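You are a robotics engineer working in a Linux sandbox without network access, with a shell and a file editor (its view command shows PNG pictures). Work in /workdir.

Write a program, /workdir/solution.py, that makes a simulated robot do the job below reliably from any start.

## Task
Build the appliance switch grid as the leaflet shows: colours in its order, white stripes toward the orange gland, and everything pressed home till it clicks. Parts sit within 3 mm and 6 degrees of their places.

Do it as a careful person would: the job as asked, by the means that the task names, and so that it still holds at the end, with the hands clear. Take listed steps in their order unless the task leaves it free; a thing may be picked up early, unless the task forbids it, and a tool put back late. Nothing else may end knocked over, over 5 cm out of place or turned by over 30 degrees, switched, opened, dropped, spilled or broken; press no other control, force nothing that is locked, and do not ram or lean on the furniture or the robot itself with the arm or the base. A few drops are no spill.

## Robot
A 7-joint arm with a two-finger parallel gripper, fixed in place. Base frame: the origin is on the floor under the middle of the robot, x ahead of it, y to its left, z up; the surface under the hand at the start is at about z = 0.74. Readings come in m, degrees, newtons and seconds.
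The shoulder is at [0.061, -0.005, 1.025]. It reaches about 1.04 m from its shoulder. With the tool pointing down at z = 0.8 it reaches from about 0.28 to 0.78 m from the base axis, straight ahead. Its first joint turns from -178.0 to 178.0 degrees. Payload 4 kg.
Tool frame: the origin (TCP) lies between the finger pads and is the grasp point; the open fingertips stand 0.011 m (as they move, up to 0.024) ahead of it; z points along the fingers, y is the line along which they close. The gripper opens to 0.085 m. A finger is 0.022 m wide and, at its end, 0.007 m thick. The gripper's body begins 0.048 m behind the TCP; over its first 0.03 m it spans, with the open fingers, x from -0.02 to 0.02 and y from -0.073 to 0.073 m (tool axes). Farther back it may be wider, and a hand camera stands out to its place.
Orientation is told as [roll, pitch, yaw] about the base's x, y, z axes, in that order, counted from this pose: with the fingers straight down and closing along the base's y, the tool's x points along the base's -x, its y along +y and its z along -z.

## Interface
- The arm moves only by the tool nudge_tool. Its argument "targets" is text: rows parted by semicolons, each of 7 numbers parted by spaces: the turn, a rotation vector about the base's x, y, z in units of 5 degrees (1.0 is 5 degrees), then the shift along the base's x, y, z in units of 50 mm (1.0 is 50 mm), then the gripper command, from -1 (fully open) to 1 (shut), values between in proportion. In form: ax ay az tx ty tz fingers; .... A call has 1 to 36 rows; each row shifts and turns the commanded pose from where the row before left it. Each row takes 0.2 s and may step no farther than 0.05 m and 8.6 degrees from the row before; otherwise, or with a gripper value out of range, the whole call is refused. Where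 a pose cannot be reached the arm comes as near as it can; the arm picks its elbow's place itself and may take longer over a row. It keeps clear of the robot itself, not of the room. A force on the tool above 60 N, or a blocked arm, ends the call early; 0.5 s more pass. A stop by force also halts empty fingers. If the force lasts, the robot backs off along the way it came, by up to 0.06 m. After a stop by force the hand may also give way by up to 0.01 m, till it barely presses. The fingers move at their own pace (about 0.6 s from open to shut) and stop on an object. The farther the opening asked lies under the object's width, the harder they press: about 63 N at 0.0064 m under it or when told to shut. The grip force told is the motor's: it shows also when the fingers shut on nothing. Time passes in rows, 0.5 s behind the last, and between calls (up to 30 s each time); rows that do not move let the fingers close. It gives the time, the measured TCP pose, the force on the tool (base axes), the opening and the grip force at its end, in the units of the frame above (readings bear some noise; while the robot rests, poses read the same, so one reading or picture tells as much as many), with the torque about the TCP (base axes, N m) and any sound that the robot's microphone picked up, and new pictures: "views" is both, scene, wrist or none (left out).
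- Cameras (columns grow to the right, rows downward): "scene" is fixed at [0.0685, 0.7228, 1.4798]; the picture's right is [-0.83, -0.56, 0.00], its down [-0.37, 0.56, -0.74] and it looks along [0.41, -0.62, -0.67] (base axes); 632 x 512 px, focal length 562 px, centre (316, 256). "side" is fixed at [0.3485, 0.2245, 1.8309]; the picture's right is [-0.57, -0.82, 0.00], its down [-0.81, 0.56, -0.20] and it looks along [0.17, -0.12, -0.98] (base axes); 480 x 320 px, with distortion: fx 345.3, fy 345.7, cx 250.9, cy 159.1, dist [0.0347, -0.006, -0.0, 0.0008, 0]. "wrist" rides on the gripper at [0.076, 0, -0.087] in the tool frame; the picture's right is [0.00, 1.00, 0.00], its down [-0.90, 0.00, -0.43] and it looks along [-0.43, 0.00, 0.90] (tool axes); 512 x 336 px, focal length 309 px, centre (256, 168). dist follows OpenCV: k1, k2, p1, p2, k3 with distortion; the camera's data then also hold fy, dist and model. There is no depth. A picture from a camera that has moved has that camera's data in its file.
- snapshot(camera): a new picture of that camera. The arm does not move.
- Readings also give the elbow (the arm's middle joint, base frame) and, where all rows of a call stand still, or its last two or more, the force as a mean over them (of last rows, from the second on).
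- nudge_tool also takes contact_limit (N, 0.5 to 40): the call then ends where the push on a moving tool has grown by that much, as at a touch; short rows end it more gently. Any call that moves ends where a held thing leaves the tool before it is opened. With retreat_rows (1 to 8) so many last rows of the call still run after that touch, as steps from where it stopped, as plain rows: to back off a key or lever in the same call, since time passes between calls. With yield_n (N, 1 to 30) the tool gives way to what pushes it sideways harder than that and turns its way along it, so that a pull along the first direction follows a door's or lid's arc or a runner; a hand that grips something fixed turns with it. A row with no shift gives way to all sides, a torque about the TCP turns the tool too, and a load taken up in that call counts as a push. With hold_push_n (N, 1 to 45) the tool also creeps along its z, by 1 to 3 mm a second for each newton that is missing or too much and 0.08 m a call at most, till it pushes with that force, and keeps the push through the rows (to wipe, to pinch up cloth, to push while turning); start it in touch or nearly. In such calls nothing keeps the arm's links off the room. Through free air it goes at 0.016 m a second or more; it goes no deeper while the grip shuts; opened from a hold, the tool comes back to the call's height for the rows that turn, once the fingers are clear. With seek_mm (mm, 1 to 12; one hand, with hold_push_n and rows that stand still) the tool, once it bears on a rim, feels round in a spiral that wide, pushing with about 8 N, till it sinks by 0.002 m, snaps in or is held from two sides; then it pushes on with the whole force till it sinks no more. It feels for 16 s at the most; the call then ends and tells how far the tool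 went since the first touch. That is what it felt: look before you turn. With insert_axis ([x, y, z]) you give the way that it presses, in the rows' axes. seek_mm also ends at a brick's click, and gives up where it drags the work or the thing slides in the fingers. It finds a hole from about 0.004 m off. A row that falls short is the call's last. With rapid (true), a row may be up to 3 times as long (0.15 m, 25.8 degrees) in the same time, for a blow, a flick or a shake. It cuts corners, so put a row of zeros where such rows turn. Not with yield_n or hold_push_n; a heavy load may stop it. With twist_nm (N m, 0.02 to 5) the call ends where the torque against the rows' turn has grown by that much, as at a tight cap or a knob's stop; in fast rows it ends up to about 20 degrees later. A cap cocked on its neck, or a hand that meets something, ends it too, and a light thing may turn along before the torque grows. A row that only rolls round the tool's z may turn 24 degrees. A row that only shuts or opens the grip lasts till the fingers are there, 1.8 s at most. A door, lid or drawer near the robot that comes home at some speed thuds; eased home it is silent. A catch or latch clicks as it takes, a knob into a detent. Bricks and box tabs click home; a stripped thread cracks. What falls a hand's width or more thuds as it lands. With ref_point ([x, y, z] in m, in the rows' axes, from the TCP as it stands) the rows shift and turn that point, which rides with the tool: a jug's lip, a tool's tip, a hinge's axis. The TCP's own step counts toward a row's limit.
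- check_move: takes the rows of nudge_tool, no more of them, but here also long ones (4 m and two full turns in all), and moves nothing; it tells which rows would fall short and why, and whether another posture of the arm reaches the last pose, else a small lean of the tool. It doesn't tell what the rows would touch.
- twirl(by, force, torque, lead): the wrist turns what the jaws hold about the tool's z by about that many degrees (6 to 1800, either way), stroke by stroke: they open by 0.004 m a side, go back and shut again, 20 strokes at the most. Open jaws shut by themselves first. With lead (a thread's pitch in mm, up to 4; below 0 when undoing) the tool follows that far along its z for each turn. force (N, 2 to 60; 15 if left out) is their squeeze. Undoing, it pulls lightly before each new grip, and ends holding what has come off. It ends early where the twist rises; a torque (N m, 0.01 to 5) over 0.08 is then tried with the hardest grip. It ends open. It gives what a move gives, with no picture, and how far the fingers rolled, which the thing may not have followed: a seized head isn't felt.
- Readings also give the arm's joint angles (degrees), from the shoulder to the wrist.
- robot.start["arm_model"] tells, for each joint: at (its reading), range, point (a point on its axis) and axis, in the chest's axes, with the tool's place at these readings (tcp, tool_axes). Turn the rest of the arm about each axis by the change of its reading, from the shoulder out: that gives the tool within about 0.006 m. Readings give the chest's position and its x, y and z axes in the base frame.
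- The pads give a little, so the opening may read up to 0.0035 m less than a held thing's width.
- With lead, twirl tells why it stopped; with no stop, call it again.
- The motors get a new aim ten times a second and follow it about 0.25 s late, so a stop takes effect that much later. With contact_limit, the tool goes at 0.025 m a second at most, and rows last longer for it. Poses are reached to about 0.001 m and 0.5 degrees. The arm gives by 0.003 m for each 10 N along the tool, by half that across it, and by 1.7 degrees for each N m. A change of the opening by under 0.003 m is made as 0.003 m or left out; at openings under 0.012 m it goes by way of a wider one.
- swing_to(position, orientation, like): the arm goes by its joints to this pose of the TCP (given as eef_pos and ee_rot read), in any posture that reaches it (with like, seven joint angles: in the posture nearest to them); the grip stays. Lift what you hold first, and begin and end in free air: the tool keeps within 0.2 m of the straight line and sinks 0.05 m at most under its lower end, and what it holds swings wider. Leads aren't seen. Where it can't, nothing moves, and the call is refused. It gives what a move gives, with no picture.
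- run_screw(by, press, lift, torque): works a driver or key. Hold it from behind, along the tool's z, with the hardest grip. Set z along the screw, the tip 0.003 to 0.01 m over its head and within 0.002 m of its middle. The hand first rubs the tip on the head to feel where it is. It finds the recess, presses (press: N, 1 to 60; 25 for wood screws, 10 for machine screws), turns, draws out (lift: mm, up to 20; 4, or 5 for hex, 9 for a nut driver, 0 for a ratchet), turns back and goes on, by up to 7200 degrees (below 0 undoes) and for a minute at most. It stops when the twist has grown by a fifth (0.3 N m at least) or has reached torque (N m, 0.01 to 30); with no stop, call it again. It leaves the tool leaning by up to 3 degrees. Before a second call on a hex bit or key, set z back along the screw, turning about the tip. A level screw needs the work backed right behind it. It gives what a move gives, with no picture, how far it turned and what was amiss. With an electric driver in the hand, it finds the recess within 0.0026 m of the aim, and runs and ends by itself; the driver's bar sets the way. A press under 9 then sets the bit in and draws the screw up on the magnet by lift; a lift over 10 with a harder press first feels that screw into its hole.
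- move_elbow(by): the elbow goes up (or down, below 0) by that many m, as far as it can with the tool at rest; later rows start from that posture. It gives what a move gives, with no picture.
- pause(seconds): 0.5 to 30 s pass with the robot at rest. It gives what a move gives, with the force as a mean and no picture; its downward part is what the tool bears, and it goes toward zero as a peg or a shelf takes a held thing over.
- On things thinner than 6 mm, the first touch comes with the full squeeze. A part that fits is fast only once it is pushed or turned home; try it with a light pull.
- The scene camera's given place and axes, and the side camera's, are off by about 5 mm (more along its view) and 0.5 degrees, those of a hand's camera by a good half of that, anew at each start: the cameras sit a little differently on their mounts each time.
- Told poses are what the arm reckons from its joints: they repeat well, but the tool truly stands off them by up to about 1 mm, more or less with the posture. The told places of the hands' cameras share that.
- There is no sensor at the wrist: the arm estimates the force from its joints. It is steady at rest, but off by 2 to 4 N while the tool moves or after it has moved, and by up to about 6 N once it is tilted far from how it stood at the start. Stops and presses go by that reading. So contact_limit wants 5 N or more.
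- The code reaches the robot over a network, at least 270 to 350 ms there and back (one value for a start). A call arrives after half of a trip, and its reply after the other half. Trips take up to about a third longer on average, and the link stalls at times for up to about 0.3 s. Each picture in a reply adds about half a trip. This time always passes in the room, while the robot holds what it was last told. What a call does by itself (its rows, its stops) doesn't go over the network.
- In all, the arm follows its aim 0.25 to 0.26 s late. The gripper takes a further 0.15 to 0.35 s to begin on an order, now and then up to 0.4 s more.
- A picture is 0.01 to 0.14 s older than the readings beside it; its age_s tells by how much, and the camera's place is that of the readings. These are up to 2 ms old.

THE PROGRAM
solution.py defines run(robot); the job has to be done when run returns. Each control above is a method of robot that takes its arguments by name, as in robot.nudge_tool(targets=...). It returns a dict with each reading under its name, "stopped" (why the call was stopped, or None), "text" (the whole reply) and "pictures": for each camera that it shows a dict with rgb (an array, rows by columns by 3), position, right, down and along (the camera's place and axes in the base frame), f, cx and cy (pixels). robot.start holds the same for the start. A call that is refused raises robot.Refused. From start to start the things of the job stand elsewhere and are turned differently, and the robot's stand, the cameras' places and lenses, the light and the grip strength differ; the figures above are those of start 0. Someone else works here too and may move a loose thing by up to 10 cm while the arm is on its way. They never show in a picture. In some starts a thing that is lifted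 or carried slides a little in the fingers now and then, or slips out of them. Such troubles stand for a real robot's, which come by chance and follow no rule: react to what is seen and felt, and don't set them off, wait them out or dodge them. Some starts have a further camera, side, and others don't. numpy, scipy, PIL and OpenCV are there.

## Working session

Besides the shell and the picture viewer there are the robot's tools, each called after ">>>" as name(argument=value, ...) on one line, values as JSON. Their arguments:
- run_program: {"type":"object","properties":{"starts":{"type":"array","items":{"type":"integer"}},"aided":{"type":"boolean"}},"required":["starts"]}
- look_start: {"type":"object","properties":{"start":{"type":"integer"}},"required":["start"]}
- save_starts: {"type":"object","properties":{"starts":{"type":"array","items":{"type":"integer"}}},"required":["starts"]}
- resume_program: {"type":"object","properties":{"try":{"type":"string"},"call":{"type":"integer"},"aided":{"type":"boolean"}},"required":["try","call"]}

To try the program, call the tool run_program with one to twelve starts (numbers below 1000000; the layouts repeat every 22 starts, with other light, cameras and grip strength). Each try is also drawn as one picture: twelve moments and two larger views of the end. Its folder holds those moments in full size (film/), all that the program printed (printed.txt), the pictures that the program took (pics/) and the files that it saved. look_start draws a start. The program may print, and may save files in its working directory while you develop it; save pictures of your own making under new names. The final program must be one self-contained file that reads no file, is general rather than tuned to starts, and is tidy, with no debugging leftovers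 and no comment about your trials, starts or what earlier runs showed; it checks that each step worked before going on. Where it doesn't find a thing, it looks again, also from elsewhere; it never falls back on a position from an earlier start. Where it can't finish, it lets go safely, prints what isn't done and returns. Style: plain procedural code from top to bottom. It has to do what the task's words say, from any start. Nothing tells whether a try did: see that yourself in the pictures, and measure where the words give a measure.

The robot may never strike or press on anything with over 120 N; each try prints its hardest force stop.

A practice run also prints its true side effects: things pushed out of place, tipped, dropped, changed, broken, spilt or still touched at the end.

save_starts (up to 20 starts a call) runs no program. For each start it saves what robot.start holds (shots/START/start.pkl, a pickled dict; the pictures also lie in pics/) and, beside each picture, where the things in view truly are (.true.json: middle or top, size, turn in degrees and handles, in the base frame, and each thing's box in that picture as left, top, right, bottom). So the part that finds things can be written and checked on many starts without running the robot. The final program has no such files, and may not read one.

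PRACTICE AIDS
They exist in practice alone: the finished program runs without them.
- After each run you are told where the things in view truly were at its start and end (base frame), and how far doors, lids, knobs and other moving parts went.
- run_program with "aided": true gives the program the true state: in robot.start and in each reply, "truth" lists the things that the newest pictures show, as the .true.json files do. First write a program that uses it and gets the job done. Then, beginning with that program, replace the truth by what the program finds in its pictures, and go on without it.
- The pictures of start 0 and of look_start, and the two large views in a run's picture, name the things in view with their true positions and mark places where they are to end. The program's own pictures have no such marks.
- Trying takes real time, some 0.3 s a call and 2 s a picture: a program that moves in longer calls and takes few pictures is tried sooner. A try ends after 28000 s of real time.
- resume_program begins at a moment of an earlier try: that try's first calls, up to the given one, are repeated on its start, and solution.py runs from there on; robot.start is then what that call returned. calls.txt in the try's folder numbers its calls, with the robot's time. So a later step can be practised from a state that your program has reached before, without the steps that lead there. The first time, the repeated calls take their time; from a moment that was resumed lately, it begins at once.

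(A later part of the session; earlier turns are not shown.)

```bash
cd /workdir && wc -l src/*.py && cat mk.py && cat src/dev.py && cat src/p1.py src/p2.py
```

```text
   66 src/dev.py
  190 src/p1.py
  229 src/p2.py
  405 src/p3.py
  397 src/p4.py
  187 src/p5.py
  385 src/p6.py
 1859 total
# python3 mk.py [run call] : build solution.py (dev), optionally for resuming
from lg import rundir
import sys,glob,base64,pickle
src=''.join(open(f).read() for f in sorted(glob.glob('/workdir/src/p[0-9].py')))
res='None'
if len(sys.argv)>2:
    d=rundir(sys.argv[1]); n=int(sys.argv[2]); s=int(d.split('start')[1])
    st=pickle.load(open('/workdir/shots/0/start.pkl','rb'))
    l0=pickle.load(open(d+'/log.pkl','rb'))[0]
    extra={'arm_model':l0['arm_model'],'pictures':{'wrist':{k:v for k,v in l0['pictures']['wrist'].items() if k!='rgb'}}}
    res=repr((n,base64.b64encode(open(f'{d}/state_{n:04d}.pkl','rb').read()).decode(),base64.b64encode(pickle.dumps(extra)).decode()))
open('/workdir/solution.py','w').write(src+'\nRESUME = '+res+'\nINJECT = '+__import__('os').environ.get('INJ','[]')+'\n'+open('/workdir/src/dev.py').read())


# ======== development wrapper (not part of the final file)
import pickle as _pickle, time as _time, builtins as _b
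_out = open('out.txt', 'w')
LOG = []
def dbg(*a): _b.print(f'[{len(LOG)-1+_base}]', *a, file=_out, flush=True)
print = dbg
np.set_printoptions(precision=2, suppress=True, linewidth=220)
_known = ('stops so far','clock','eef_pos','ee_rot','wrist_force','mean force','ft_torque','finger_gap','finger_force','joint angles','elbow','chest position','chest axes',"joints allow a turn about the tool's z of")
class _Spy:
    def __init__(self, robot):
        self.robot, self.start, self.Refused = robot, robot.start, robot.Refused
        LOG.append(dict(robot.start, tag='start')); self.calls = open('moves.txt', 'w'); self.spent = 0
    def __getattr__(self, name):
        def call(**kw):
            import sys
            f = sys._getframe(1); tag = []
            while f and f.f_code.co_name not in ('run', '_run', 'install'): tag.append(f.f_code.co_name); f = f.f_back
            if name == 'nudge_tool' and INJECT and S.load is not None and S.load.kind == INJECT[0][0] and INJECT[0][1] in '<'.join(tag):
                if INJECT[0][2] >= 1: INJECT[0] = (*INJECT[0][:2], INJECT[0][2] - 1)
                else:
                    rows = kw['targets'].split(';'); rows = rows[:int(len(rows) * INJECT.pop(0)[2])]
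                    if rows: self.robot.nudge_tool(targets=';'.join(rows))
                    self.robot.nudge_tool(targets=f'0 0 0 0 0 0 {finger_command(opening() + 0.005):.3f}'); kw = dict(targets='0 0 0 0 0 0 1')
                    LOG.extend([dict({k: v for k, v in LOG[-1].items() if k != 'pictures'}, tag='inject')] * (1 + bool(rows)))
            t = _time.time(); r = getattr(self.robot, name)(**kw); self.spent += _time.time() - t
            full = dict({k: v for k, v in LOG[-1].items() if k not in ('pictures', 'state')}, **r); full['tag'] = '<'.join(x for x in tag if x not in ('nudge', 'follow', '<genexpr>'))
            LOG.append(full)
            extra = [l[:70] for l in r.get('text', '').split('\n') if l.split(':')[0] not in _known]
            opts = {k: (np.round(v, 2).tolist() if isinstance(v, list) else v) for k, v in kw.items() if k not in ('targets', 'camera', 'position', 'orientation', 'like')}
            _b.print(len(LOG) - 1 + _base, full['tag'][:50], opts or '', full['clock'], full['eef_pos'], full['ee_rot'], 'F', full.get('mean force') if 'mean force' in r else full['wrist_force'], 'g', full['finger_gap'], full['finger_force'], 'q', [int(a) for a in full['joint angles']], extra or '', file=self.calls, flush=True)
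            return r
        return call
def _dump():
    import copy
    keep = {k: v for k, v in vars(S).items() if k not in ('robot', 'reply', 'shapes', 'holds', 'hand_cache')}
    views = [(t, vars(t).pop('view')) for t in S.things if hasattr(t, 'view')]
    holds = [(t, vars(t).pop('hold')) for t in S.things if hasattr(t, 'hold')]
    _pickle.dump(keep, open(f'state_{len(LOG) - 1 + _base:04d}.pkl', 'wb'))
    for t, v in views: t.view = v
    for t, v in holds: t.hold = v
_install, _survey, _list, _set_up, _base = install, survey, list_places, set_up, 0
def install(place):
    _dump(); dbg('=====', 21 - len(S.places), place.kind, place.colour, 'clock', S.reply['clock']); _install(place)
def survey():
    order = _survey()
    dbg(order, 'fix', S.camera_fix[:3,3]*1000, turn_between(np.eye(4), S.camera_fix), 'hand', S.hand_offset[:3,3]*1000, 'mount', S.mount[:3,3]*1000, 'bias', S.bias*1000, 'box', S.box.T[:3, 3], round(heading(S.box.T[:3, 0]), 2))
    dbg(' '.join(f"{t.kind[:2]}-{t.colour[:2]}({middle(t)[0]:.3f},{middle(t)[1]:.3f},{angle(t.T[:3,2],Z):.0f},{getattr(t,'merit',0):.1f})" for t in S.things))
    return order
if RESUME:
    _state = _pickle.loads(__import__('base64').b64decode(RESUME[1])); _base = RESUME[0]
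    def set_up(robot):
        robot.start.update({k: v for k, v in _pickle.loads(__import__('base64').b64decode(RESUME[2])).items() if k not in robot.start or k == 'pictures'})
        _set_up(robot); vars(S).update(_state); [vars(t).setdefault('tumbled', False) for t in S.things + S.places]
    survey = lambda: None
    list_places = lambda order: _state['places']
_run = run
def run(robot):
    t = _time.time(); spy = _Spy(robot)
    try: _run(spy)
    except Exception:
        import traceback; dbg(traceback.format_exc()); raise
    finally:
        dbg('real time', round(_time.time() - t), 'in calls', round(spy.spent), 'pictures', sum(bool(r.get('pictures')) for r in LOG))
        _pickle.dump(LOG, open('log.pkl', 'wb'))
"""Build the appliance switch grid: frames, switches, fuse holders, fuses, caps, cover plate.

Parts are found by fitting their edges in the hand camera's pictures. Poses are 4 x 4
matrices in the base frame, in metres; the shapes of the parts are written in millimetres.
"""
import itertools
from types import SimpleNamespace

import cv2
import numpy as np
from numpy.linalg import inv, norm
from scipy.spatial import ConvexHull
from scipy.spatial.transform import Rotation

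MM = 0.001
X, Y, Z = np.eye(3)
TOOL_DOWN = np.diag([-1.0, 1.0, -1.0])
FULL_OPENING = 0.085
APPROACH = 0.045  # the hand takes its last look from this far behind a grip
ROUND = ("fuse", "cap")

S = SimpleNamespace()  # what the program knows: the robot, its last reply, the things seen


class Stuck(Exception):
    """The job cannot go on; the message says why."""


class Dropped(Exception):
    """The held part has left the fingers."""


# ---------------------------------------------------------------- poses

def pose(R=np.eye(3), p=(0, 0, 0)):
    T = np.eye(4)
    T[:3, :3], T[:3, 3] = R, p
    return T


def turn(axis, degrees=1.0):
    return Rotation.from_rotvec(np.multiply(axis, degrees), degrees=True).as_matrix()


def turn_between(A, B):
    """Rotation vector, in degrees about the base's axes, that takes pose A to pose B."""
    return Rotation.from_matrix(B[:3, :3] @ A[:3, :3].T).as_rotvec(degrees=True)


def moved(T, shift=(0, 0, 0), spin=(0, 0, 0)):
    return pose(turn(spin) @ T[:3, :3], T[:3, 3] + shift)


def apply(T, points):
    return np.asarray(points) @ T[:3, :3].T + T[:3, 3]


def heading(v):
    return np.degrees(np.arctan2(v[1], v[0]))


def angle(a, b):
    return np.degrees(np.arctan2(norm(np.cross(a, b)), np.dot(a, b)))


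def wrapped(degrees):
    return (degrees + 180) % 360 - 180


def apart(A, B):
    return norm(A[:2, 3] - B[:2, 3])


# ---------------------------------------------------------------- shapes: unions of convex solids

def block(xs, ys, zs):
    return np.array([[x, y, z] for x in xs for y in ys for z in zs], float)


def stack(*levels):
    """A centred solid from (half x, half y, z) levels."""
    return np.vstack([block((-x, x), (-y, y), (z,)) for x, y, z in levels])


def lathe(*levels, at=(0, 0), sides=24):
    """A round solid from (radius, z) levels."""
    a = np.arange(sides) * 2 * np.pi / sides
    return np.vstack([np.c_[at[0] + r * np.cos(a), at[1] + r * np.sin(a), np.full(sides, z)] for r, z in levels])


def four_windows(half_length, half_window, ys, zs):
    """The bars and ends around a row of four windows."""
    ends = [-half_length] + [x + s * half_window for x in (-42, -14, 14, 42) for s in (-1, 1)] + [half_length]
    return [block(ends[k:k + 2], ys, zs) for k in range(0, 10, 2)]


def distance_to(shape, points):
    """How far points (in the shape's frame) lie outside it, or a little less; negative inside."""
    heights = points @ shape.planes[:, :3].T + shape.planes[:, 3]
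    return np.maximum.reduceat(heights, shape.first, axis=1).min(axis=1)


def make_shape(solids, spacing):
    """Face planes of the solids, and points along the edges that show on their union."""
    solids = [solid * MM for solid in solids]
    planes, rows = [], []
    for solid in solids:
        hull = ConvexHull(solid)
        planes.append(hull.equations[np.unique(hull.equations.round(5) + 0.0, axis=0, return_index=True)[1]])
        for face, corners in enumerate(hull.simplices):
            for k, other in enumerate(hull.neighbors[face]):
                n1, n2 = hull.equations[face, :3], hull.equations[other, :3]
                if other > face and n1 @ n2 < 0.9999:
                    a, b = solid[np.delete(corners, k)]
                    count = max(1, int(norm(b - a) / MM / spacing))
                    rows += [[a + (b - a) * (i + 0.5) / count, (b - a) / norm(b - a), n1, n2] for i in range(count)]
    corners = np.vstack(solids)
    shape = SimpleNamespace(solids=solids, corners=corners, planes=np.vstack(planes),
                            first=np.cumsum([0] + [len(p) for p in planes[:-1]]),
                            middle=(corners.min(0) + corners.max(0)) / 2, radius=norm(np.ptp(corners, axis=0)) / 2)
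    points, along, n1, n2 = np.array(rows).transpose(1, 0, 2)
    cos = (n1 * n2).sum(1, keepdims=True)
    a, b = [(u - cos * v) / np.maximum(1 - cos ** 2, 0.3) * 0.1 * MM for u, v in ((n1, n2), (n2, n1))]
    shows = sum(distance_to(shape, points + probe) < 0 for probe in (a - b, b - a, a + b)) % 2 == 0
    shape.points, shape.along, shape.n1, shape.n2 = points[shows], along[shows], n1[shows], n2[shows]
    shape.sharp = cos[shows, 0] < 0.9
    return shape


def make_shapes():
    """The kit. The box's gland points along its x; a row of modules runs along a frame's x."""
    both = (-1, 1)
    box = [stack((95, 95, 0), (95, 95, 12)), stack((69.5, 69.5, 12), (69.5, 69.5, 15)),
           lathe((10, 72.5), (10, 93), at=(30, 0), sides=16)[:, ::-1]]
    frame = four_windows(56.7, 11.5, (-21.75, 21.75), (0, 10))
    plate = [stack((73.5, 16, 13), (73.5, 16, 16))]
    flanges = []
    for s in both:
        box += [block((s * 69.5, s * 72.5), (-72.5, 72.5), (12, 51.8)),
                block((-69.5, 69.5), (s * 69.5, s * 72.5), (12, 51.8)),
                block((-69.5, 69.5), (s * 54.9, s * 69.5), (12, 46))]
        box += [lathe((2.4, 46), (2.4, 54), (1.3, 55.5), at=(s * 30, t * 60), sides=12) for t in both]
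        box += [lathe((3.8, 12), (3.8, 13), at=(s * 84, t * 84), sides=12) for t in both]
        frame += [block((-66, 66), (s * 21.75, s * 27), (0, 10)), block((s * 63.3, s * 66), (-21.75, 21.75), (0, 10))]
        frame += [block((s * 56.7, s * 63.3), (t * 3.4, t * 21.75), (0, 10)) for t in both]
        plate += four_windows(73.5, 11.35, (s * 16, s * 44), (13, 16))
        plate += [block((-73.5, 73.5), (s * 44, s * 73.5), (13, 16)),
                  block((s * 70.5, s * 73.5), (-73.5, 73.5), (0, 13)),
                  block((-70.5, 70.5), (s * 70.5, s * 73.5), (0, 13))]
        flanges.append(block((-12.55, 12.55), (s * 13, s * 25.05), (0, 3)))
    body = stack((8.8, 19, -24), (10.75, 21, -22), (10.75, 21, 0))
    switch = [body, *flanges, stack((10.75, 13, 0), (10.75, 13, 12.3), (9.5, 11.8, 13.5)),
              stack((8.25, 9.25, 13), (8.25, 9.25, 15.7))]
    holder = [body, *flanges, stack((10.75, 13.1, 0), (10.75, 13.1, 13.5)), lathe((3.6, 13.2), (3.6, 13.65), sides=12)]
    rack = [stack((90, 14, 0), (90, 14, 9.5))] + [lathe((3.8, 9), (3.8, 10.3), at=(s * 83, 0), sides=12) for s in both]
    return dict(box=make_shape(box, 4), frame=make_shape(frame, 3), plate=make_shape(plate, 4),
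                switch=make_shape(switch, 1.5), holder=make_shape(holder, 1.5), rack=make_shape(rack, 3),
                fuse=make_shape([lathe((3.1, 0), (3.1, 25.3))], 1.5),
                cap=make_shape([lathe((8.3, 0), (8.3, 14.3), (7.4, 15.4))], 1.5),
                stand=make_shape([block((-90, 90), (s * 29, s * 41), (0, 24.5)) for s in both], 8),
                leaflet=make_shape([block((-212, 212), (0, 305), (-2, 0))], 8))


def tip_ahead(gap):
    """How far the fingertips stand ahead of the TCP at this opening."""
    return np.sqrt(0.05715 ** 2 - (gap / 2 - 0.0055) ** 2) - 0.033


def finger_pads(gap):
    h, tip = gap / 2 / MM, tip_ahead(gap) / MM
    side = [(11, -37.5), (11, -3), (10.1, -0.9), (8, 0)]
    return [np.array([[a * x, s * y, tip + z] for x, z in side for a in (-1, 1) for y in (h, h + 6.6)]) for s in (-1, 1)]


def finger_links(gap):
    h, tip = gap / 2 / MM, tip_ahead(gap) / MM
    solids = []
    for s in (-1, 1):
        solids += [np.vstack([block((-7, 7), (s * (h + 6), s * (h + out)), (tip - back,))
                              for out, back in ((10.5, 4.5), (14, 11), (15, 37))]),
                   np.vstack([block((-14, 14), (s * h, s * (h + 16)), (tip - 34,)),
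                              block((-20, 20), (s * h, s * (h + 30)), (tip - 48,)),
                              block((-20, 20), (s * 5, s * (64 + h / 4.7)), (-52, -80))])]
    return solids


def hand_body():
    """Palm, wrist and the two cameras that stand out on the tool's +x side."""
    return [lathe((44, -78), (44, -150), (50, -170), (50, -340), sides=16),
            block((30, 105), (-25, 25), (-125, -76)), block((30, 85), (-48, 48), (-200, -150))]


# ---------------------------------------------------------------- the arm's reach

def read_arm(start):
    model = start["arm_model"]
    points = np.array(model["point"])
    chest = pose(np.array(start["chest axes"]).T, start["chest position"])
    S.shoulder = apply(chest, [points[0, 0], points[0, 1], points[1, 2]])
    S.upper_arm, S.forearm = norm(points[3] - points[1]), norm(points[5] - points[3])
    S.wrist_length = norm(model["tcp"] - points[5])
    S.joint_range = np.array(model["range"], float)
    S.joint_range[4] = -130, 130  # stay on one side of the wrist's straight position
    S.joint_range[5, 0] = 5


def joints_for(T):
    """Joint angles that reach T with the elbow up, and the degrees to spare at the tightest joint."""
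    wrist = T[:3, 3] - S.wrist_length * T[:3, 2] - S.shoulder
    a, b, c = S.upper_arm, S.forearm, norm(wrist)
    bend = np.arccos(np.clip((c * c - a * a - b * b) / (2 * a * b), -1, 1))
    lean = np.arctan2(norm(wrist[:2]), wrist[2]) - np.arctan2(b * np.sin(bend), a + b * np.cos(bend))
    q1, q2, q4 = heading(wrist), np.degrees(lean), np.degrees(bend)
    R = (turn(Z, q1) @ turn(Y, q2 + q4)).T @ T[:3, :3]
    q = np.array([q1, q2, 0, q4, -heading(R[:, 2]), angle(R[:, 2], Z), heading([R[2, 0], R[2, 1]])])
    spare = np.minimum(q - S.joint_range[:, 0], S.joint_range[:, 1] - q)
    spare[3] = min(spare[3], q4 - 14)
    return q, spare.min()


def pose_at(q):
    upper = turn(Z, q[0]) @ turn(Y, q[1])
    fore = upper @ turn(Y, q[3])
    R = fore @ turn(Z, -q[4]) @ turn(Y, q[5]) @ turn(Z, 180 - q[6])
    return pose(R, S.shoulder + S.upper_arm * upper[:, 2] + S.forearm * fore[:, 2] + S.wrist_length * R[:, 2])


def spare_reach(*poses):
    return min(joints_for(T)[1] for T in poses)


# ---------------------------------------------------------------- room around the hand

def hand_points(gap):
    """Points on the hand at this opening, each with the room that it needs around it."""
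    key = round(gap / MM / 2)
    if key not in S.hand_cache:
        gap = key * 2 * MM
        groups = [(finger_pads(gap), 4, 0), (finger_links(gap)[::2], 6, 0), (finger_links(gap)[1::2], 10, 3),
                  (hand_body(), 16, 8)]
        clouds = [(make_shape(solids, spacing).points, room) for solids, spacing, room in groups]
        S.hand_cache[key] = (np.vstack([c for c, _ in clouds]),
                             np.concatenate([np.full(len(c), room * MM) for c, room in clouds]))
    return S.hand_cache[key]


def room_around(points, needed, things):
    room = np.full(len(points), 0.1)
    for thing in things:
        shape = S.shapes[thing.kind]
        local = apply(inv(thing.T), points)
        near = norm(local - shape.middle, axis=1) < shape.radius + 0.04
        if near.any():
            room[near] = np.minimum(room[near], distance_to(shape, local[near]))
    return (room - needed).min()


def hand_room(H, gap, things, load=None):
    """The room between the hand at H (with its load) and the things, and its height over the bench."""
    points, needed = hand_points(gap)
    if load is not None:
        extra = apply(load.held, S.shapes[load.kind].points[::4])
        points, needed = np.vstack([points, extra]), np.r_[needed, np.zeros(len(extra))]
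    points = apply(H, points)
    return room_around(points, needed, things), (points[:, 2] - needed).min() - S.bench


def others(*left_out):
    return [t for t in S.things if t is not S.load and not any(t is other for other in left_out)]


# ---------------------------------------------------------------- moving

def told_pose():
    R = Rotation.from_euler("xyz", S.reply["ee_rot"], degrees=True).as_matrix()
    return pose(R @ TOOL_DOWN, S.reply["eef_pos"])


def hand():
    """Where the middle between the fingers is, in the frame of the camera's pictures."""
    return moved(told_pose(), S.bias) @ S.hand_offset


def force():
    return np.array(S.reply.get("mean force") or S.reply["wrist_force"])


def line(A, B, step=0.045):
    shift, spin = B[:3, 3] - A[:3, 3], turn_between(A, B)
    count = int(max(norm(shift) / step, norm(spin) / 7.5)) + 1
    return [moved(A, shift * k / count, spin * k / count) for k in range(1, count + 1)]


def send(steps, **options):
    """Move the commanded pose by these (turn, shift) steps."""
    rows = [" ".join(f"{v:.5f}" for v in (*spin / 5, *shift / 0.05, S.fingers)) for spin, shift in steps]
    S.reply = S.robot.nudge_tool(targets=";".join(rows), **options)
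    S.clicks += "heard: snap" in S.reply["text"]
    if S.load is not None and (opening() < 0.002 or "left the tool" in S.reply["text"]):
        S.aim = hand()
        raise Dropped


def nudge(poses, **options):
    """Send the hand through the poses. Tells whether it got to the last one."""
    if S.load is not None:
        S.load.trail.append([T[:3, 3] for T in [S.aim] + poses])
    send([(turn_between(A, B), (B - A)[:3, 3]) for A, B in zip([S.aim] + poses, poses)], **options)
    last, now = poses[-1], hand()
    arrived = not S.reply["stopped"] and norm((now - last)[:3, 3]) < 0.004 and norm(turn_between(last, now)) < 2
    S.aim = last if arrived else now
    return arrived


def follow(waypoints, step=0.045, **options):
    poses = [T for A, B in zip([S.aim] + waypoints, waypoints) for T in line(A, B, step)]
    return all(nudge(poses[k:k + 36], **options) for k in range(0, len(poses), 36))


def finger_command(gap):
    return float(np.clip(1 - 2 * gap / FULL_OPENING, -1, 1))


def set_opening(gap):
    S.fingers = finger_command(gap)
    nudge([S.aim])


def opening():
    return S.reply["finger_gap"]


def over_box(T, margin):
    return np.abs((inv(S.box.T) @ T)[:2, 3]).max() < 0.095 + margin


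def pulled_in(T, radius):
    out = (T[:3, 3] - S.shoulder) * (1, 1, 0)
    return moved(T, -out * max(0, 1 - radius / norm(out)))


def upright(H):
    """The nearest pose with the fingers straight down."""
    return moved(H, spin=Rotation.align_vectors([-Z], [H[:3, 2]])[0].as_rotvec(degrees=True))


def ways(start, goal):
    """Lists of waypoints from the start to the goal. With a load, the hand is best turned while upright."""
    if S.load is not None:
        for radius in (2, 0.56, 0.44, 0.36):
            out, back = upright(pulled_in(start, radius)), upright(pulled_in(goal, radius))
            way = [start, *line(start, out), back, *line(back, goal)]
            if spare_reach(*way[1:-1]) > -2:
                yield way, 0.02 * (radius < 1)
    yield [start, goal], 0
    for radius in (0.56, 0.44, 0.36):
        out, back = pulled_in(start, radius), pulled_in(goal, radius)
        for bends in ([out], [back], [out, back]):
            if spare_reach(*bends) > 0:
                yield [start, *bends, goal], 0.02 * len(bends)


def route(goal):
    """Waypoints to the goal along which the hand and its load stay clear, or None.

    A load is carried around the box, and with the fingers side by side rather than one over the other.
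    """
    start, things = S.aim, others()
    shun_box = S.load is not None and not over_box(start, 0) and not over_box(goal, 0)
    best = 0.6, None
    for way, cost in ways(start, goal):
        qs = [joints_for(T)[0] for T in way]
        qs[0][6] = S.reply["joint angles"][6] + wrapped(qs[0][6] - S.reply["joint angles"][6])
        path = [start]
        for qa, qb, B in zip(qs, qs[1:], way[1:]):
            count = int(np.abs((qb - qa) * (2, 2, 0, 2, 1, 1, 1)).max() / 7) + 1
            path += [pose_at(qa + (qb - qa) * k / count) for k in range(1, count)] + [B]
        if S.load is not None:
            cost += 0.3 * (max(abs(T[2, 1]) for T in path) - abs(start[2, 1]))
            cost += 0.12 * (shun_box and any(over_box(T, 0.01) for T in path))
        if cost > best[0]:
            continue
        heights = []
        for T in path:
            for rise in np.arange(0, 0.3, 0.01):
                room, height = hand_room(moved(T, rise * Z), opening(), things, S.load)
                if room > 0.015 and height > 0.044:
                    break
            heights.append(T[2, 3] + rise)
        rises = [max(heights[max(0, k - 1):k + 2]) - T[2, 3] for k, T in enumerate(path)]
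        path = [moved(T, rise * Z) for T, rise in zip(path, rises)]
        cost += max(rises) + (max(rises) > 0.28) + any(joints_for(T)[0][3] < 8 for T in path)
        if cost < best[0]:
            best = cost, path + [goal]
        if cost < 0.11:
            break
    return best[1]


def raise_elbow():
    """The elbow drifts sideways as the hand turns; bring it back up."""
    for _ in range(4):
        if abs(S.reply["joint angles"][2]) > 25:
            try:
                S.reply = S.robot.move_elbow(by=0.2)
            except S.robot.Refused:
                return


def travel(goal, **options):
    """Go to the goal through free air. Tells whether the hand got there."""
    for _ in range(3):
        path = route(goal)
        if path is None:
            return False
        if follow(path, **options):
            return True
        raise_elbow()
    return False
```

```bash
cd /workdir && cat src/p3.py
```

```text
# ---------------------------------------------------------------- pictures

def camera_place(picture):
    R = Rotation.from_matrix(np.c_[picture["right"], picture["down"], picture["along"]]).as_matrix()
    return pose(R, picture["position"])


def make_view(picture, gap):
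    view = SimpleNamespace(told=camera_place(picture), rgb=picture["rgb"].astype("f4"), gap=gap, f=picture["f"],
                           centre=np.array([picture["cx"], picture["cy"]]) - 0.5)
    place_view(view)
    return view


def place_view(view):
    """Set the camera's and the hand's pose, and mark the pixels that the fingers cover."""
    view.T = view.told @ S.camera_fix
    view.hand = view.told @ inv(S.mount) @ S.hand_offset
    fingers = [solid * MM for solid in finger_pads(view.gap) + finger_links(view.gap)]
    view.fingers = grown(silhouette(view, fingers[:2], view.hand), 1) | grown(silhouette(view, fingers[2:], view.hand), 4)
    view.colours = None


def learn_mount(picture):
    """From all pictures so far: the camera's told place on the hand, and the bias of the hand's readings."""
    R = camera_place(picture)[:3, :3] @ S.mount[:3, :3].T
    S.sightings.append(np.c_[R, np.eye(3), np.subtract(picture["position"], S.reply["eef_pos"])])
    rows = np.vstack(S.sightings + [0.25 * np.eye(3, 7, 3)])
    S.mount[:3, 3], S.bias = np.linalg.lstsq(rows[:, :6], rows[:, 6], rcond=None)[0].reshape(2, 3)


def take_view():
    """A picture from the hand at rest in free air. Later moves count from the pose that it shows."""
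    picture = S.robot.snapshot(camera="wrist")["pictures"]["wrist"]
    learn_mount(picture)
    view = make_view(picture, opening())
    S.aim = view.hand
    return view


def project(view, points):
    Q = (points - view.T[:3, 3]) @ view.T[:3, :3]
    return Q[..., :2] / np.maximum(Q[..., 2:], 0.005) * view.f + view.centre


def on_level(view, pixels, z):
    x = (np.asarray(pixels) - view.centre) / view.f
    rays = np.concatenate([x, np.ones_like(x[..., :1])], axis=-1) @ view.T[:3, :3].T
    return view.T[:3, 3] + rays * (z - view.T[2, 3]) / np.minimum(rays[..., 2:], -0.01)


def sample(image, pixels):
    return cv2.remap(image, pixels.astype("f4"), None, cv2.INTER_LINEAR, borderMode=cv2.BORDER_REPLICATE)


def fill(size, polygons):
    mask = np.zeros(size, "u1")
    for polygon in polygons:
        cv2.fillConvexPoly(mask, cv2.convexHull((polygon * 16).astype("i4")), 1, cv2.LINE_8, 4)
    return mask


def silhouette(view, solids, T):
    return fill(view.rgb.shape[:2], [project(view, apply(T, solid)) for solid in solids])


def grown(mask, pixels):
    return cv2.dilate(mask, cv2.getStructuringElement(cv2.MORPH_ELLIPSE, (2 * pixels + 1,) * 2))


def middle(thing):
    return apply(thing.T, S.shapes[thing.kind].middle)


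def range_of(view, thing):
    return norm(middle(thing) - view.T[:3, 3])


def in_picture(view, points, border=3):
    pixels, (height, width) = project(view, points), view.fingers.shape
    inside = (pixels > border).all(1) & (pixels < (width - 1 - border, height - 1 - border)).all(1)
    return inside & (sample(view.fingers, pixels[None])[0] == 0)


# ---------------------------------------------------------------- colours, measured against the bench's wood

def ramp(x, zero, one):
    return np.clip((x - zero) / (one - zero), 0, 1)


def tints(rgb):
    """Redness, blueness and lightness, as logarithms."""
    logs = np.log(rgb + 4)
    return np.stack([logs[..., 0] - logs[..., 1], logs[..., 2] - logs[..., 1], logs[..., 1]], axis=-1)


def colours(view):
    """For each colour's name, how surely each pixel has it."""
    if view.colours is None:
        tint = tints(cv2.GaussianBlur(view.rgb, (0, 0), 0.7)) - S.wood
        wood = (np.abs(tint) < (0.07, 0.09, 0.9)).all(2) & (view.fingers == 0)
        if wood.mean() > 0.1:
            tint -= np.median(tint[wood], axis=0)
        u, v, light = tint.transpose(2, 0, 1)
        weight = cv2.blur(cv2.blur(wood.astype("f4"), (61, 61)), (61, 61))
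        light = light - cv2.blur(cv2.blur((wood * light).astype("f4"), (61, 61)), (61, 61)) / (weight + 0.01)
        c = dict(green=ramp(-u - v, 0.1, 0.3) * ramp(-u, 0.12, 0.25),
                 blue=ramp(v - u, 0.56, 0.72) * ramp(v, 0.15, 0.3), red=ramp(u, 0.3, 0.5) * ramp(v, -0.6, -0.4),
                 yellow=ramp(-v, 0.25, 0.4) * ramp(u, 0.45, 0.3) * ramp(u, -0.25, -0.1),
                 orange=ramp(u, 0.3, 0.5) * ramp(-v, 0.35, 0.55))
        plain = 1 - np.max(list(c.values()), axis=0)
        c["black"] = plain * np.maximum(ramp(light, -0.6, -0.9), ramp(v, 0.06, 0.14) * ramp(light, -0.15, -0.35))
        c["white"] = plain * ramp(v, 0.04, 0.11) * ramp(light, -1.0, -0.7)
        c["grey"] = plain * np.maximum(ramp(v, 0.06, 0.14), c["black"]) * ramp(light, 0.2, 0.0)
        c["brown"] = plain * ramp(u - v, 0.06, 0.16) * ramp(light, -0.15, -0.35)
        c["mixed"] = np.max([c["white"], c["black"], c["brown"], c["orange"]], axis=0)
        c["wood"] = 1 - np.maximum(c["mixed"], 1 - plain)
        view.colours, view.light = {name: value.astype("f4") for name, value in c.items()}, light
        places = on_level(view, np.dstack(np.meshgrid(*map(np.arange, light.shape[::-1]))), S.bench + 0.01)
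        depth = (places - view.T[:3, 3]) @ view.T[:3, 2]
        view.pixel_area = (depth / view.f) ** 2 * (norm(places - S.shoulder, axis=2) < 1.2)
    return view.colours


# ---------------------------------------------------------------- fitting a shape's edges

def blocked(shape, eye, points):
    """Which of the points the shape hides from the eye; all in the shape's frame."""
    height = shape.planes[:, :3] @ eye + shape.planes[:, 3] + 0.04 * MM
    slope = (points - eye) @ shape.planes[:, :3].T
    slope[np.abs(slope) < 1e-12] = 1e-12
    crossing = -height / slope
    enters = np.maximum.reduceat(np.where(slope < 0, crossing, 0), shape.first, axis=1)
    leaves = np.minimum.reduceat(np.where(slope > 0, crossing, 1), shape.first, axis=1)
    return (enters < leaves).any(axis=1)


def hidden_by(things, eye, points):
    hidden = np.zeros(len(points), bool)
    rays = (points - eye) / norm(points - eye, axis=1, keepdims=True)
    for thing in things:
        shape, back = S.shapes[thing.kind], inv(thing.T)
        near = norm(np.cross(rays, middle(thing) - eye), axis=1) < shape.radius
        if near.any():
            hidden[near] |= blocked(shape, apply(back, eye), apply(back, points[near]))
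    return hidden


def outline(view, shape, T, around):
    """Points on the shape's edges that show in the view, and the edges' directions."""
    eye = apply(inv(T), view.T[:3, 3])
    one, two = (((eye - shape.points) * n).sum(1) > 0 for n in (shape.n1, shape.n2))
    k = np.flatnonzero(np.where(shape.sharp, one | two, one ^ two) & in_picture(view, apply(T, shape.points)))
    k = k[~blocked(shape, eye, shape.points[k])]
    k = k[~hidden_by(around, view.T[:3, 3], apply(T, shape.points[k]))]
    return apply(T, shape.points[k]), shape.along[k] @ T[:3, :3].T


def match_edges(view, points, along, reach):
    """Look across each edge point for the picture's edge.

    Gives the offset in pixels, a weight, and how the offset changes per metre that the point moves.
    """
    pixels = project(view, points)
    tangent = project(view, points + 0.1 * MM * along) - pixels
    tangent /= norm(tangent, axis=1, keepdims=True) + 1e-12
    normal = tangent[:, ::-1] * (-1, 1)
    steps = np.arange(-reach - 1, reach + 1.01, 0.5)
    across = pixels[:, None] + steps[:, None] * normal[:, None]
    profile = sum(sample(view.rgb, across + side * tangent[:, None]) for side in (-1, 0, 1)) / 3
    contrast = norm(profile[:, 2:] - profile[:, :-2], axis=2) / (profile[:, 1:-1].mean(2) + 40) * 100
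    before, at, after = contrast[:, :-2], contrast[:, 1:-1], contrast[:, 2:]
    merit = (at >= before) * (at > after) * np.sqrt(at) * np.exp(-(steps[2:-2] / reach) ** 2)
    best = np.arange(len(points)), merit.argmax(1)
    bend = np.minimum(before[best] - 2 * at[best] + after[best], -1e-6)
    offset = steps[2:-2][best[1]] + np.clip(0.25 * (before[best] - after[best]) / bend, -0.25, 0.25)
    depth = (points - view.T[:3, 3]) @ view.T[:3, 2]
    slope = np.c_[normal * view.f, -(normal * (pixels - view.centre)).sum(1)] / depth[:, None] @ view.T[:3, :3].T
    return offset, ramp(at[best], 1.5, 7.5) * (merit[best] > 0), slope


def motion_rows(slope, levers, axes=np.eye(3)):
    """Change of the offsets per millimetre along, and per degree about, the axes."""
    return np.c_[slope @ axes * MM, np.cross(levers, slope) @ axes * np.radians(1)]


def robust_step(rows, offset, weight, reach, spread, so_far):
    """One least-squares step that plays down stray edges and keeps within the spread allowed."""
    step, free = np.zeros(len(spread)), np.asarray(spread) > 0
    A, prior = rows[:, free], 1 / np.asarray(spread, float)[free] ** 2
    for scale in (reach / 1.5, reach / 3, reach / 4):
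        w = weight / (1 + ((offset - rows @ step) / scale) ** 2)
        step[free] = np.linalg.solve(A.T * w @ A + np.diag(prior), A.T @ (w * offset) - prior * so_far[free])
    return step


def fit(shape, T, views, around=(), spread=(10, 10, 0, 0, 0, 20), reaches=(4, 3, 2, 1.5), axes=np.eye(3)):
    """Move the shape onto its edges in the views. Gives its pose and the share of its edges found."""
    so_far, support = np.zeros(6), 0
    for reach in reaches:
        pivot, found = apply(T, shape.middle), []
        for view in views:
            points, along = outline(view, shape, T, around)
            if len(points) > 4:
                found.append((points, *match_edges(view, points, along, reach)))
        if not found:
            return T, 0
        points, offset, weight, slope = (np.concatenate(column) for column in zip(*found))
        rows = motion_rows(slope, points - pivot, axes)
        step = robust_step(rows, offset, weight, reach, spread, so_far)
        so_far += step
        R = turn(axes @ step[3:])
        T = pose(R, pivot - R @ pivot + axes @ step[:3] * MM) @ T
        support = (weight * np.exp(-(offset - rows @ step) ** 2)).mean()
    return T, support


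# ---------------------------------------------------------------- finding things on the bench

SWITCH_COLOURS = ("green", "blue", "yellow", "red")
KIT = [("plate", "white", 1), ("frame", "grey", 2), *[("switch", colour, 1) for colour in SWITCH_COLOURS],
       ("holder", "white", 4), ("cap", "black", 4)]
BENCH_GRID = np.mgrid[0:1.2:0.02, -1:1:0.02, 0:1][..., 0].transpose(1, 2, 0)


def resting(kind, R, height=0.0):
    """The pose of a thing that rests, turned by R, with its middle over the origin."""
    shape = S.shapes[kind]
    return pose(R, -R @ shape.middle * (1, 1, 0) + (S.bench + height - (shape.corners @ R[2]).min()) * Z)


def resting_poses(kind):
    """The ways in which a kind can rest: (pose over the bench, headings that differ, handicap)."""
    module = [(turn(Y, -85), 0, 360, 0), (np.eye(3), 0, 180, 0), (turn(X, 180), 0, 180, 0.1),
              (turn(X, 80), 0, 360, 0.1)]
    ways = dict(switch=module, holder=module, leaflet=[(turn(X, 60), 0, 360, 0)],
                plate=[(np.eye(3), 0.0248, 180, 0), (np.eye(3), 0, 180, 0.05)],
                cap=[(np.eye(3), 0, 1, 0), (turn(X, 90), 0, 180, 0.05)],
                fuse=[(turn(X, 90), 0, 180, 0), (np.eye(3), 0, 1, 0.05)]).get(kind, [(np.eye(3), 0, 180, 0)])
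    return [(resting(kind, R, height), period, handicap) for R, height, period, handicap in ways]


def slide_outline(view, evidence, shape, poses):
    """Slide the shape's silhouette, at each pose, over the evidence. Gives (score, pose) for each."""
    centre = apply(poses[0], shape.middle)
    pixel = project(view, centre)
    scale = min(1.5, 30 * norm(centre - view.T[:3, 3]) / (view.f * shape.radius))
    smooth = cv2.GaussianBlur(evidence, (0, 0), 0.4 / scale)
    window = cv2.warpAffine(smooth, np.c_[scale * np.eye(2), 60 - scale * pixel], (121, 121))
    results = []
    for T in poses:
        inner = fill((81, 81), [(project(view, apply(T, solid)) - pixel) * scale + 40 for solid in shape.solids])
        ring = grown(inner, 3) - inner
        template = (inner / max(inner.sum(), 1) - ring / max(ring.sum(), 1)).astype("f4") / 2
        _, score, _, at = cv2.minMaxLoc(cv2.matchTemplate(window, template, cv2.TM_CCORR))
        results.append((score, moved(T, on_level(view, pixel + np.subtract(at, 20) / scale, centre[2]) - centre)))
    return results


def agreement(view, thing, unknown):
    """Shares of the thing's silhouette that show and that have its colour, and of its rim that have not."""
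    shape, colour = S.shapes[thing.kind], colours(view)[thing.colour]
    inner = silhouette(view, shape.solids, thing.T)
    ring = grown(inner, max(2, int(0.1 * shape.radius * view.f / range_of(view, thing)))) > inner
    inside, ring = (inner > 0) & ~unknown, ring & ~unknown
    if inside.sum() < 10 or ring.sum() < 10:
        return 0, 0, 0
    whole = in_picture(view, apply(thing.T, shape.points), 0).mean()
    return min(whole, inside.sum() / inner.sum()), colour[inside].mean(), 1 - colour[ring].mean()


def covered(view, things, margin=0.0):
    """The pixels that the fingers or these things take up."""
    mask = view.fingers.copy()
    for thing in things:
        shape = S.shapes[thing.kind]
        if in_picture(view, apply(thing.T, shape.points), -20).any():
            slack = margin * (3 if thing.kind == "leaflet" else 1) * view.f / range_of(view, thing)
            mask |= grown(silhouette(view, shape.solids, thing.T), int(min(slack, 12)))
    return mask > 0


def recognise(view, kind, colour, pixel, unknown, around):
    """The pose of a thing of this kind near the pixel that best explains the picture."""
    shape = S.shapes[kind]
    evidence = (2 * colours(view)[colour] - 1) * ~unknown
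    guesses = []
    for rest, period, handicap in resting_poses(kind):
        height = apply(rest, shape.middle)[2]
        place = on_level(view, pixel, height)
        for step in (30, 10, 5) if shape.radius > 0.06 else (30, 10):
            poses = [pose(turn(Z, yaw), place * (1, 1, 0)) @ rest for yaw in range(0, period, step)]
            results = slide_outline(view, evidence, shape, poses)
            scores = np.array([score for score, _ in results])
            place = apply(results[scores.argmax()][1], shape.middle)
            if scores.max() < 0.2:
                break
        peaks = np.flatnonzero((scores >= np.roll(scores, 1)) & (scores >= np.roll(scores, -1)))
        guesses += [(scores[k] - handicap, handicap, results[k][1]) for k in peaks]
    guesses.sort(key=lambda guess: -guess[0])
    best = None
    for score, handicap, T in guesses[:5]:
        if score > max(0.25, guesses[0][0] - 0.15):
            thing = SimpleNamespace(kind=kind, colour=colour, fixed=False, tumbled=False)
            blur = max(4, round(0.06 * shape.radius * view.f / norm(T[:3, 3] - view.T[:3, 3])))
            thing.T, thing.support = fit(shape, T, [view], around, reaches=(blur, blur, blur // 2 + 1, 2, 1.5))
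            thing.shown, thing.filled, thing.framed = agreement(view, thing, unknown)
            thing.merit = thing.filled + thing.framed - 1 + thing.support - handicap
            thing.range = range_of(view, thing) / max(thing.shown, 0.1) ** 2
            if best is None or thing.merit > best.merit:
                best = thing
    return best


def on_bench(view, thing, unknown):
    """Whether the thing is within reach and has wood around it."""
    inner = silhouette(view, S.shapes[thing.kind].solids, thing.T)
    ring = (grown(inner, 14) > grown(inner, 4)) & ~unknown
    return norm(middle(thing) - S.shoulder) < 1.2 and ring.any() and colours(view)["wood"][ring].mean() > 0.4


def believable(view, thing, unknown):
    shown = 0.15 if thing.kind == "leaflet" else 0.6
    if thing.shown < shown or thing.filled < 0.6 or thing.merit < 1.05 or not on_bench(view, thing, unknown):
        return False
    light = view.light[(silhouette(view, S.shapes[thing.kind].solids, thing.T) > 0) & ~unknown]
    if thing.kind == "cap":
        return np.percentile(light, 15) < -0.85 and thing.framed > 0.65
    return thing.kind not in ("holder", "plate") or np.percentile(light, 80) > -0.15


def spot(view, kind, colour, known):
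    """Things of a kind and colour that show in the view, besides the known ones."""
    shape, found = S.shapes[kind], []
    unknown = covered(view, known, 0.002)
    left = (colours(view)[colour] > 0.5) & ~unknown
    least_area = 0.35 * np.sort(np.ptp(shape.corners, axis=0))[1] * shape.radius
    for _ in range(10):
        count, labels, _, centres = cv2.connectedComponentsWithStats(left.astype("u1"))
        areas = np.bincount(labels.ravel(), (left * view.pixel_area).ravel(), count)
        areas[areas > 16 * shape.radius ** 2] = 0
        k = areas.argmax()
        if areas[k] < least_area:
            break
        thing = recognise(view, kind, colour, centres[k], unknown, known + found)
        if thing and believable(view, thing, unknown):
            found.append(thing)
            unknown |= covered(view, [thing], 0.002)
            left &= ~unknown
        else:
            left &= labels != k
    return found


def twins(kind):
    """The turns after which a kind's shape is the same."""
    turns = [turn(Z, yaw) for yaw in range(0, 360, 15 if kind in ROUND else 180)]
    return [pose(R) for R in turns]


def twin_nearest(kind, T, other):
    return min((T @ twin for twin in twins(kind)), key=lambda twin: norm(turn_between(twin, other)))


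def is_known(thing):
    return any(thing is other for other in S.things)


def forget(thing):
    S.things = [other for other in S.things if other is not thing]


def take_in(view, wanted=None, spared=None):
    """Bring what is known of the loose parts up to date with the view."""
    if S.load is not None:
        S.load.T = view.hand @ S.load.held
    for kind, colour, _ in KIT:
        doubtful = {}
        for thing in others(spared):
            if (thing.kind, thing.colour) == (kind, colour) and not thing.fixed and not thing.tumbled:
                shown, filled, _ = agreement(view, thing, covered(view, [t for t in S.things if t is not thing]))
                closer = range_of(view, thing) < 0.7 * thing.range * shown ** 2
                if shown > 0.5 and (closer or filled < 0.65 or thing is wanted):
                    doubtful[id(thing)] = thing, filled
        for new in spot(view, kind, colour, [t for t in S.things if id(t) not in doubtful]):
            new.view = view
            same = [t for t in others(spared) if (t.kind, t.colour) == (kind, colour) and not t.fixed
                    and norm(middle(t) - middle(new)) < 0.008 + 0.5 * S.shapes[kind].radius]
            if same:
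                new.T = twin_nearest(kind, new.T, same[0].T)
                vars(same[0]).update(vars(new))
                doubtful.pop(id(same[0]), None)
            else:
                S.things.append(new)
        for thing, filled in doubtful.values():
            if filled < 0.45 or thing is wanted:
                forget(thing)
    for plate in [t for t in others() if t.kind == "plate" and not t.fixed]:
        for thing in others(plate, spared):  # bits of the white plate can pass for holders
            if thing.kind == "holder" and not thing.fixed and np.abs(apply(inv(plate.T), middle(thing))).max() < 0.075:
                forget(thing)
    wood = sample(colours(view)["wood"], project(view, BENCH_GRID + S.bench * Z)) > 0.5
    S.bare |= wood & in_picture(view, (BENCH_GRID + S.bench * Z).reshape(-1, 3)).reshape(wood.shape)
```

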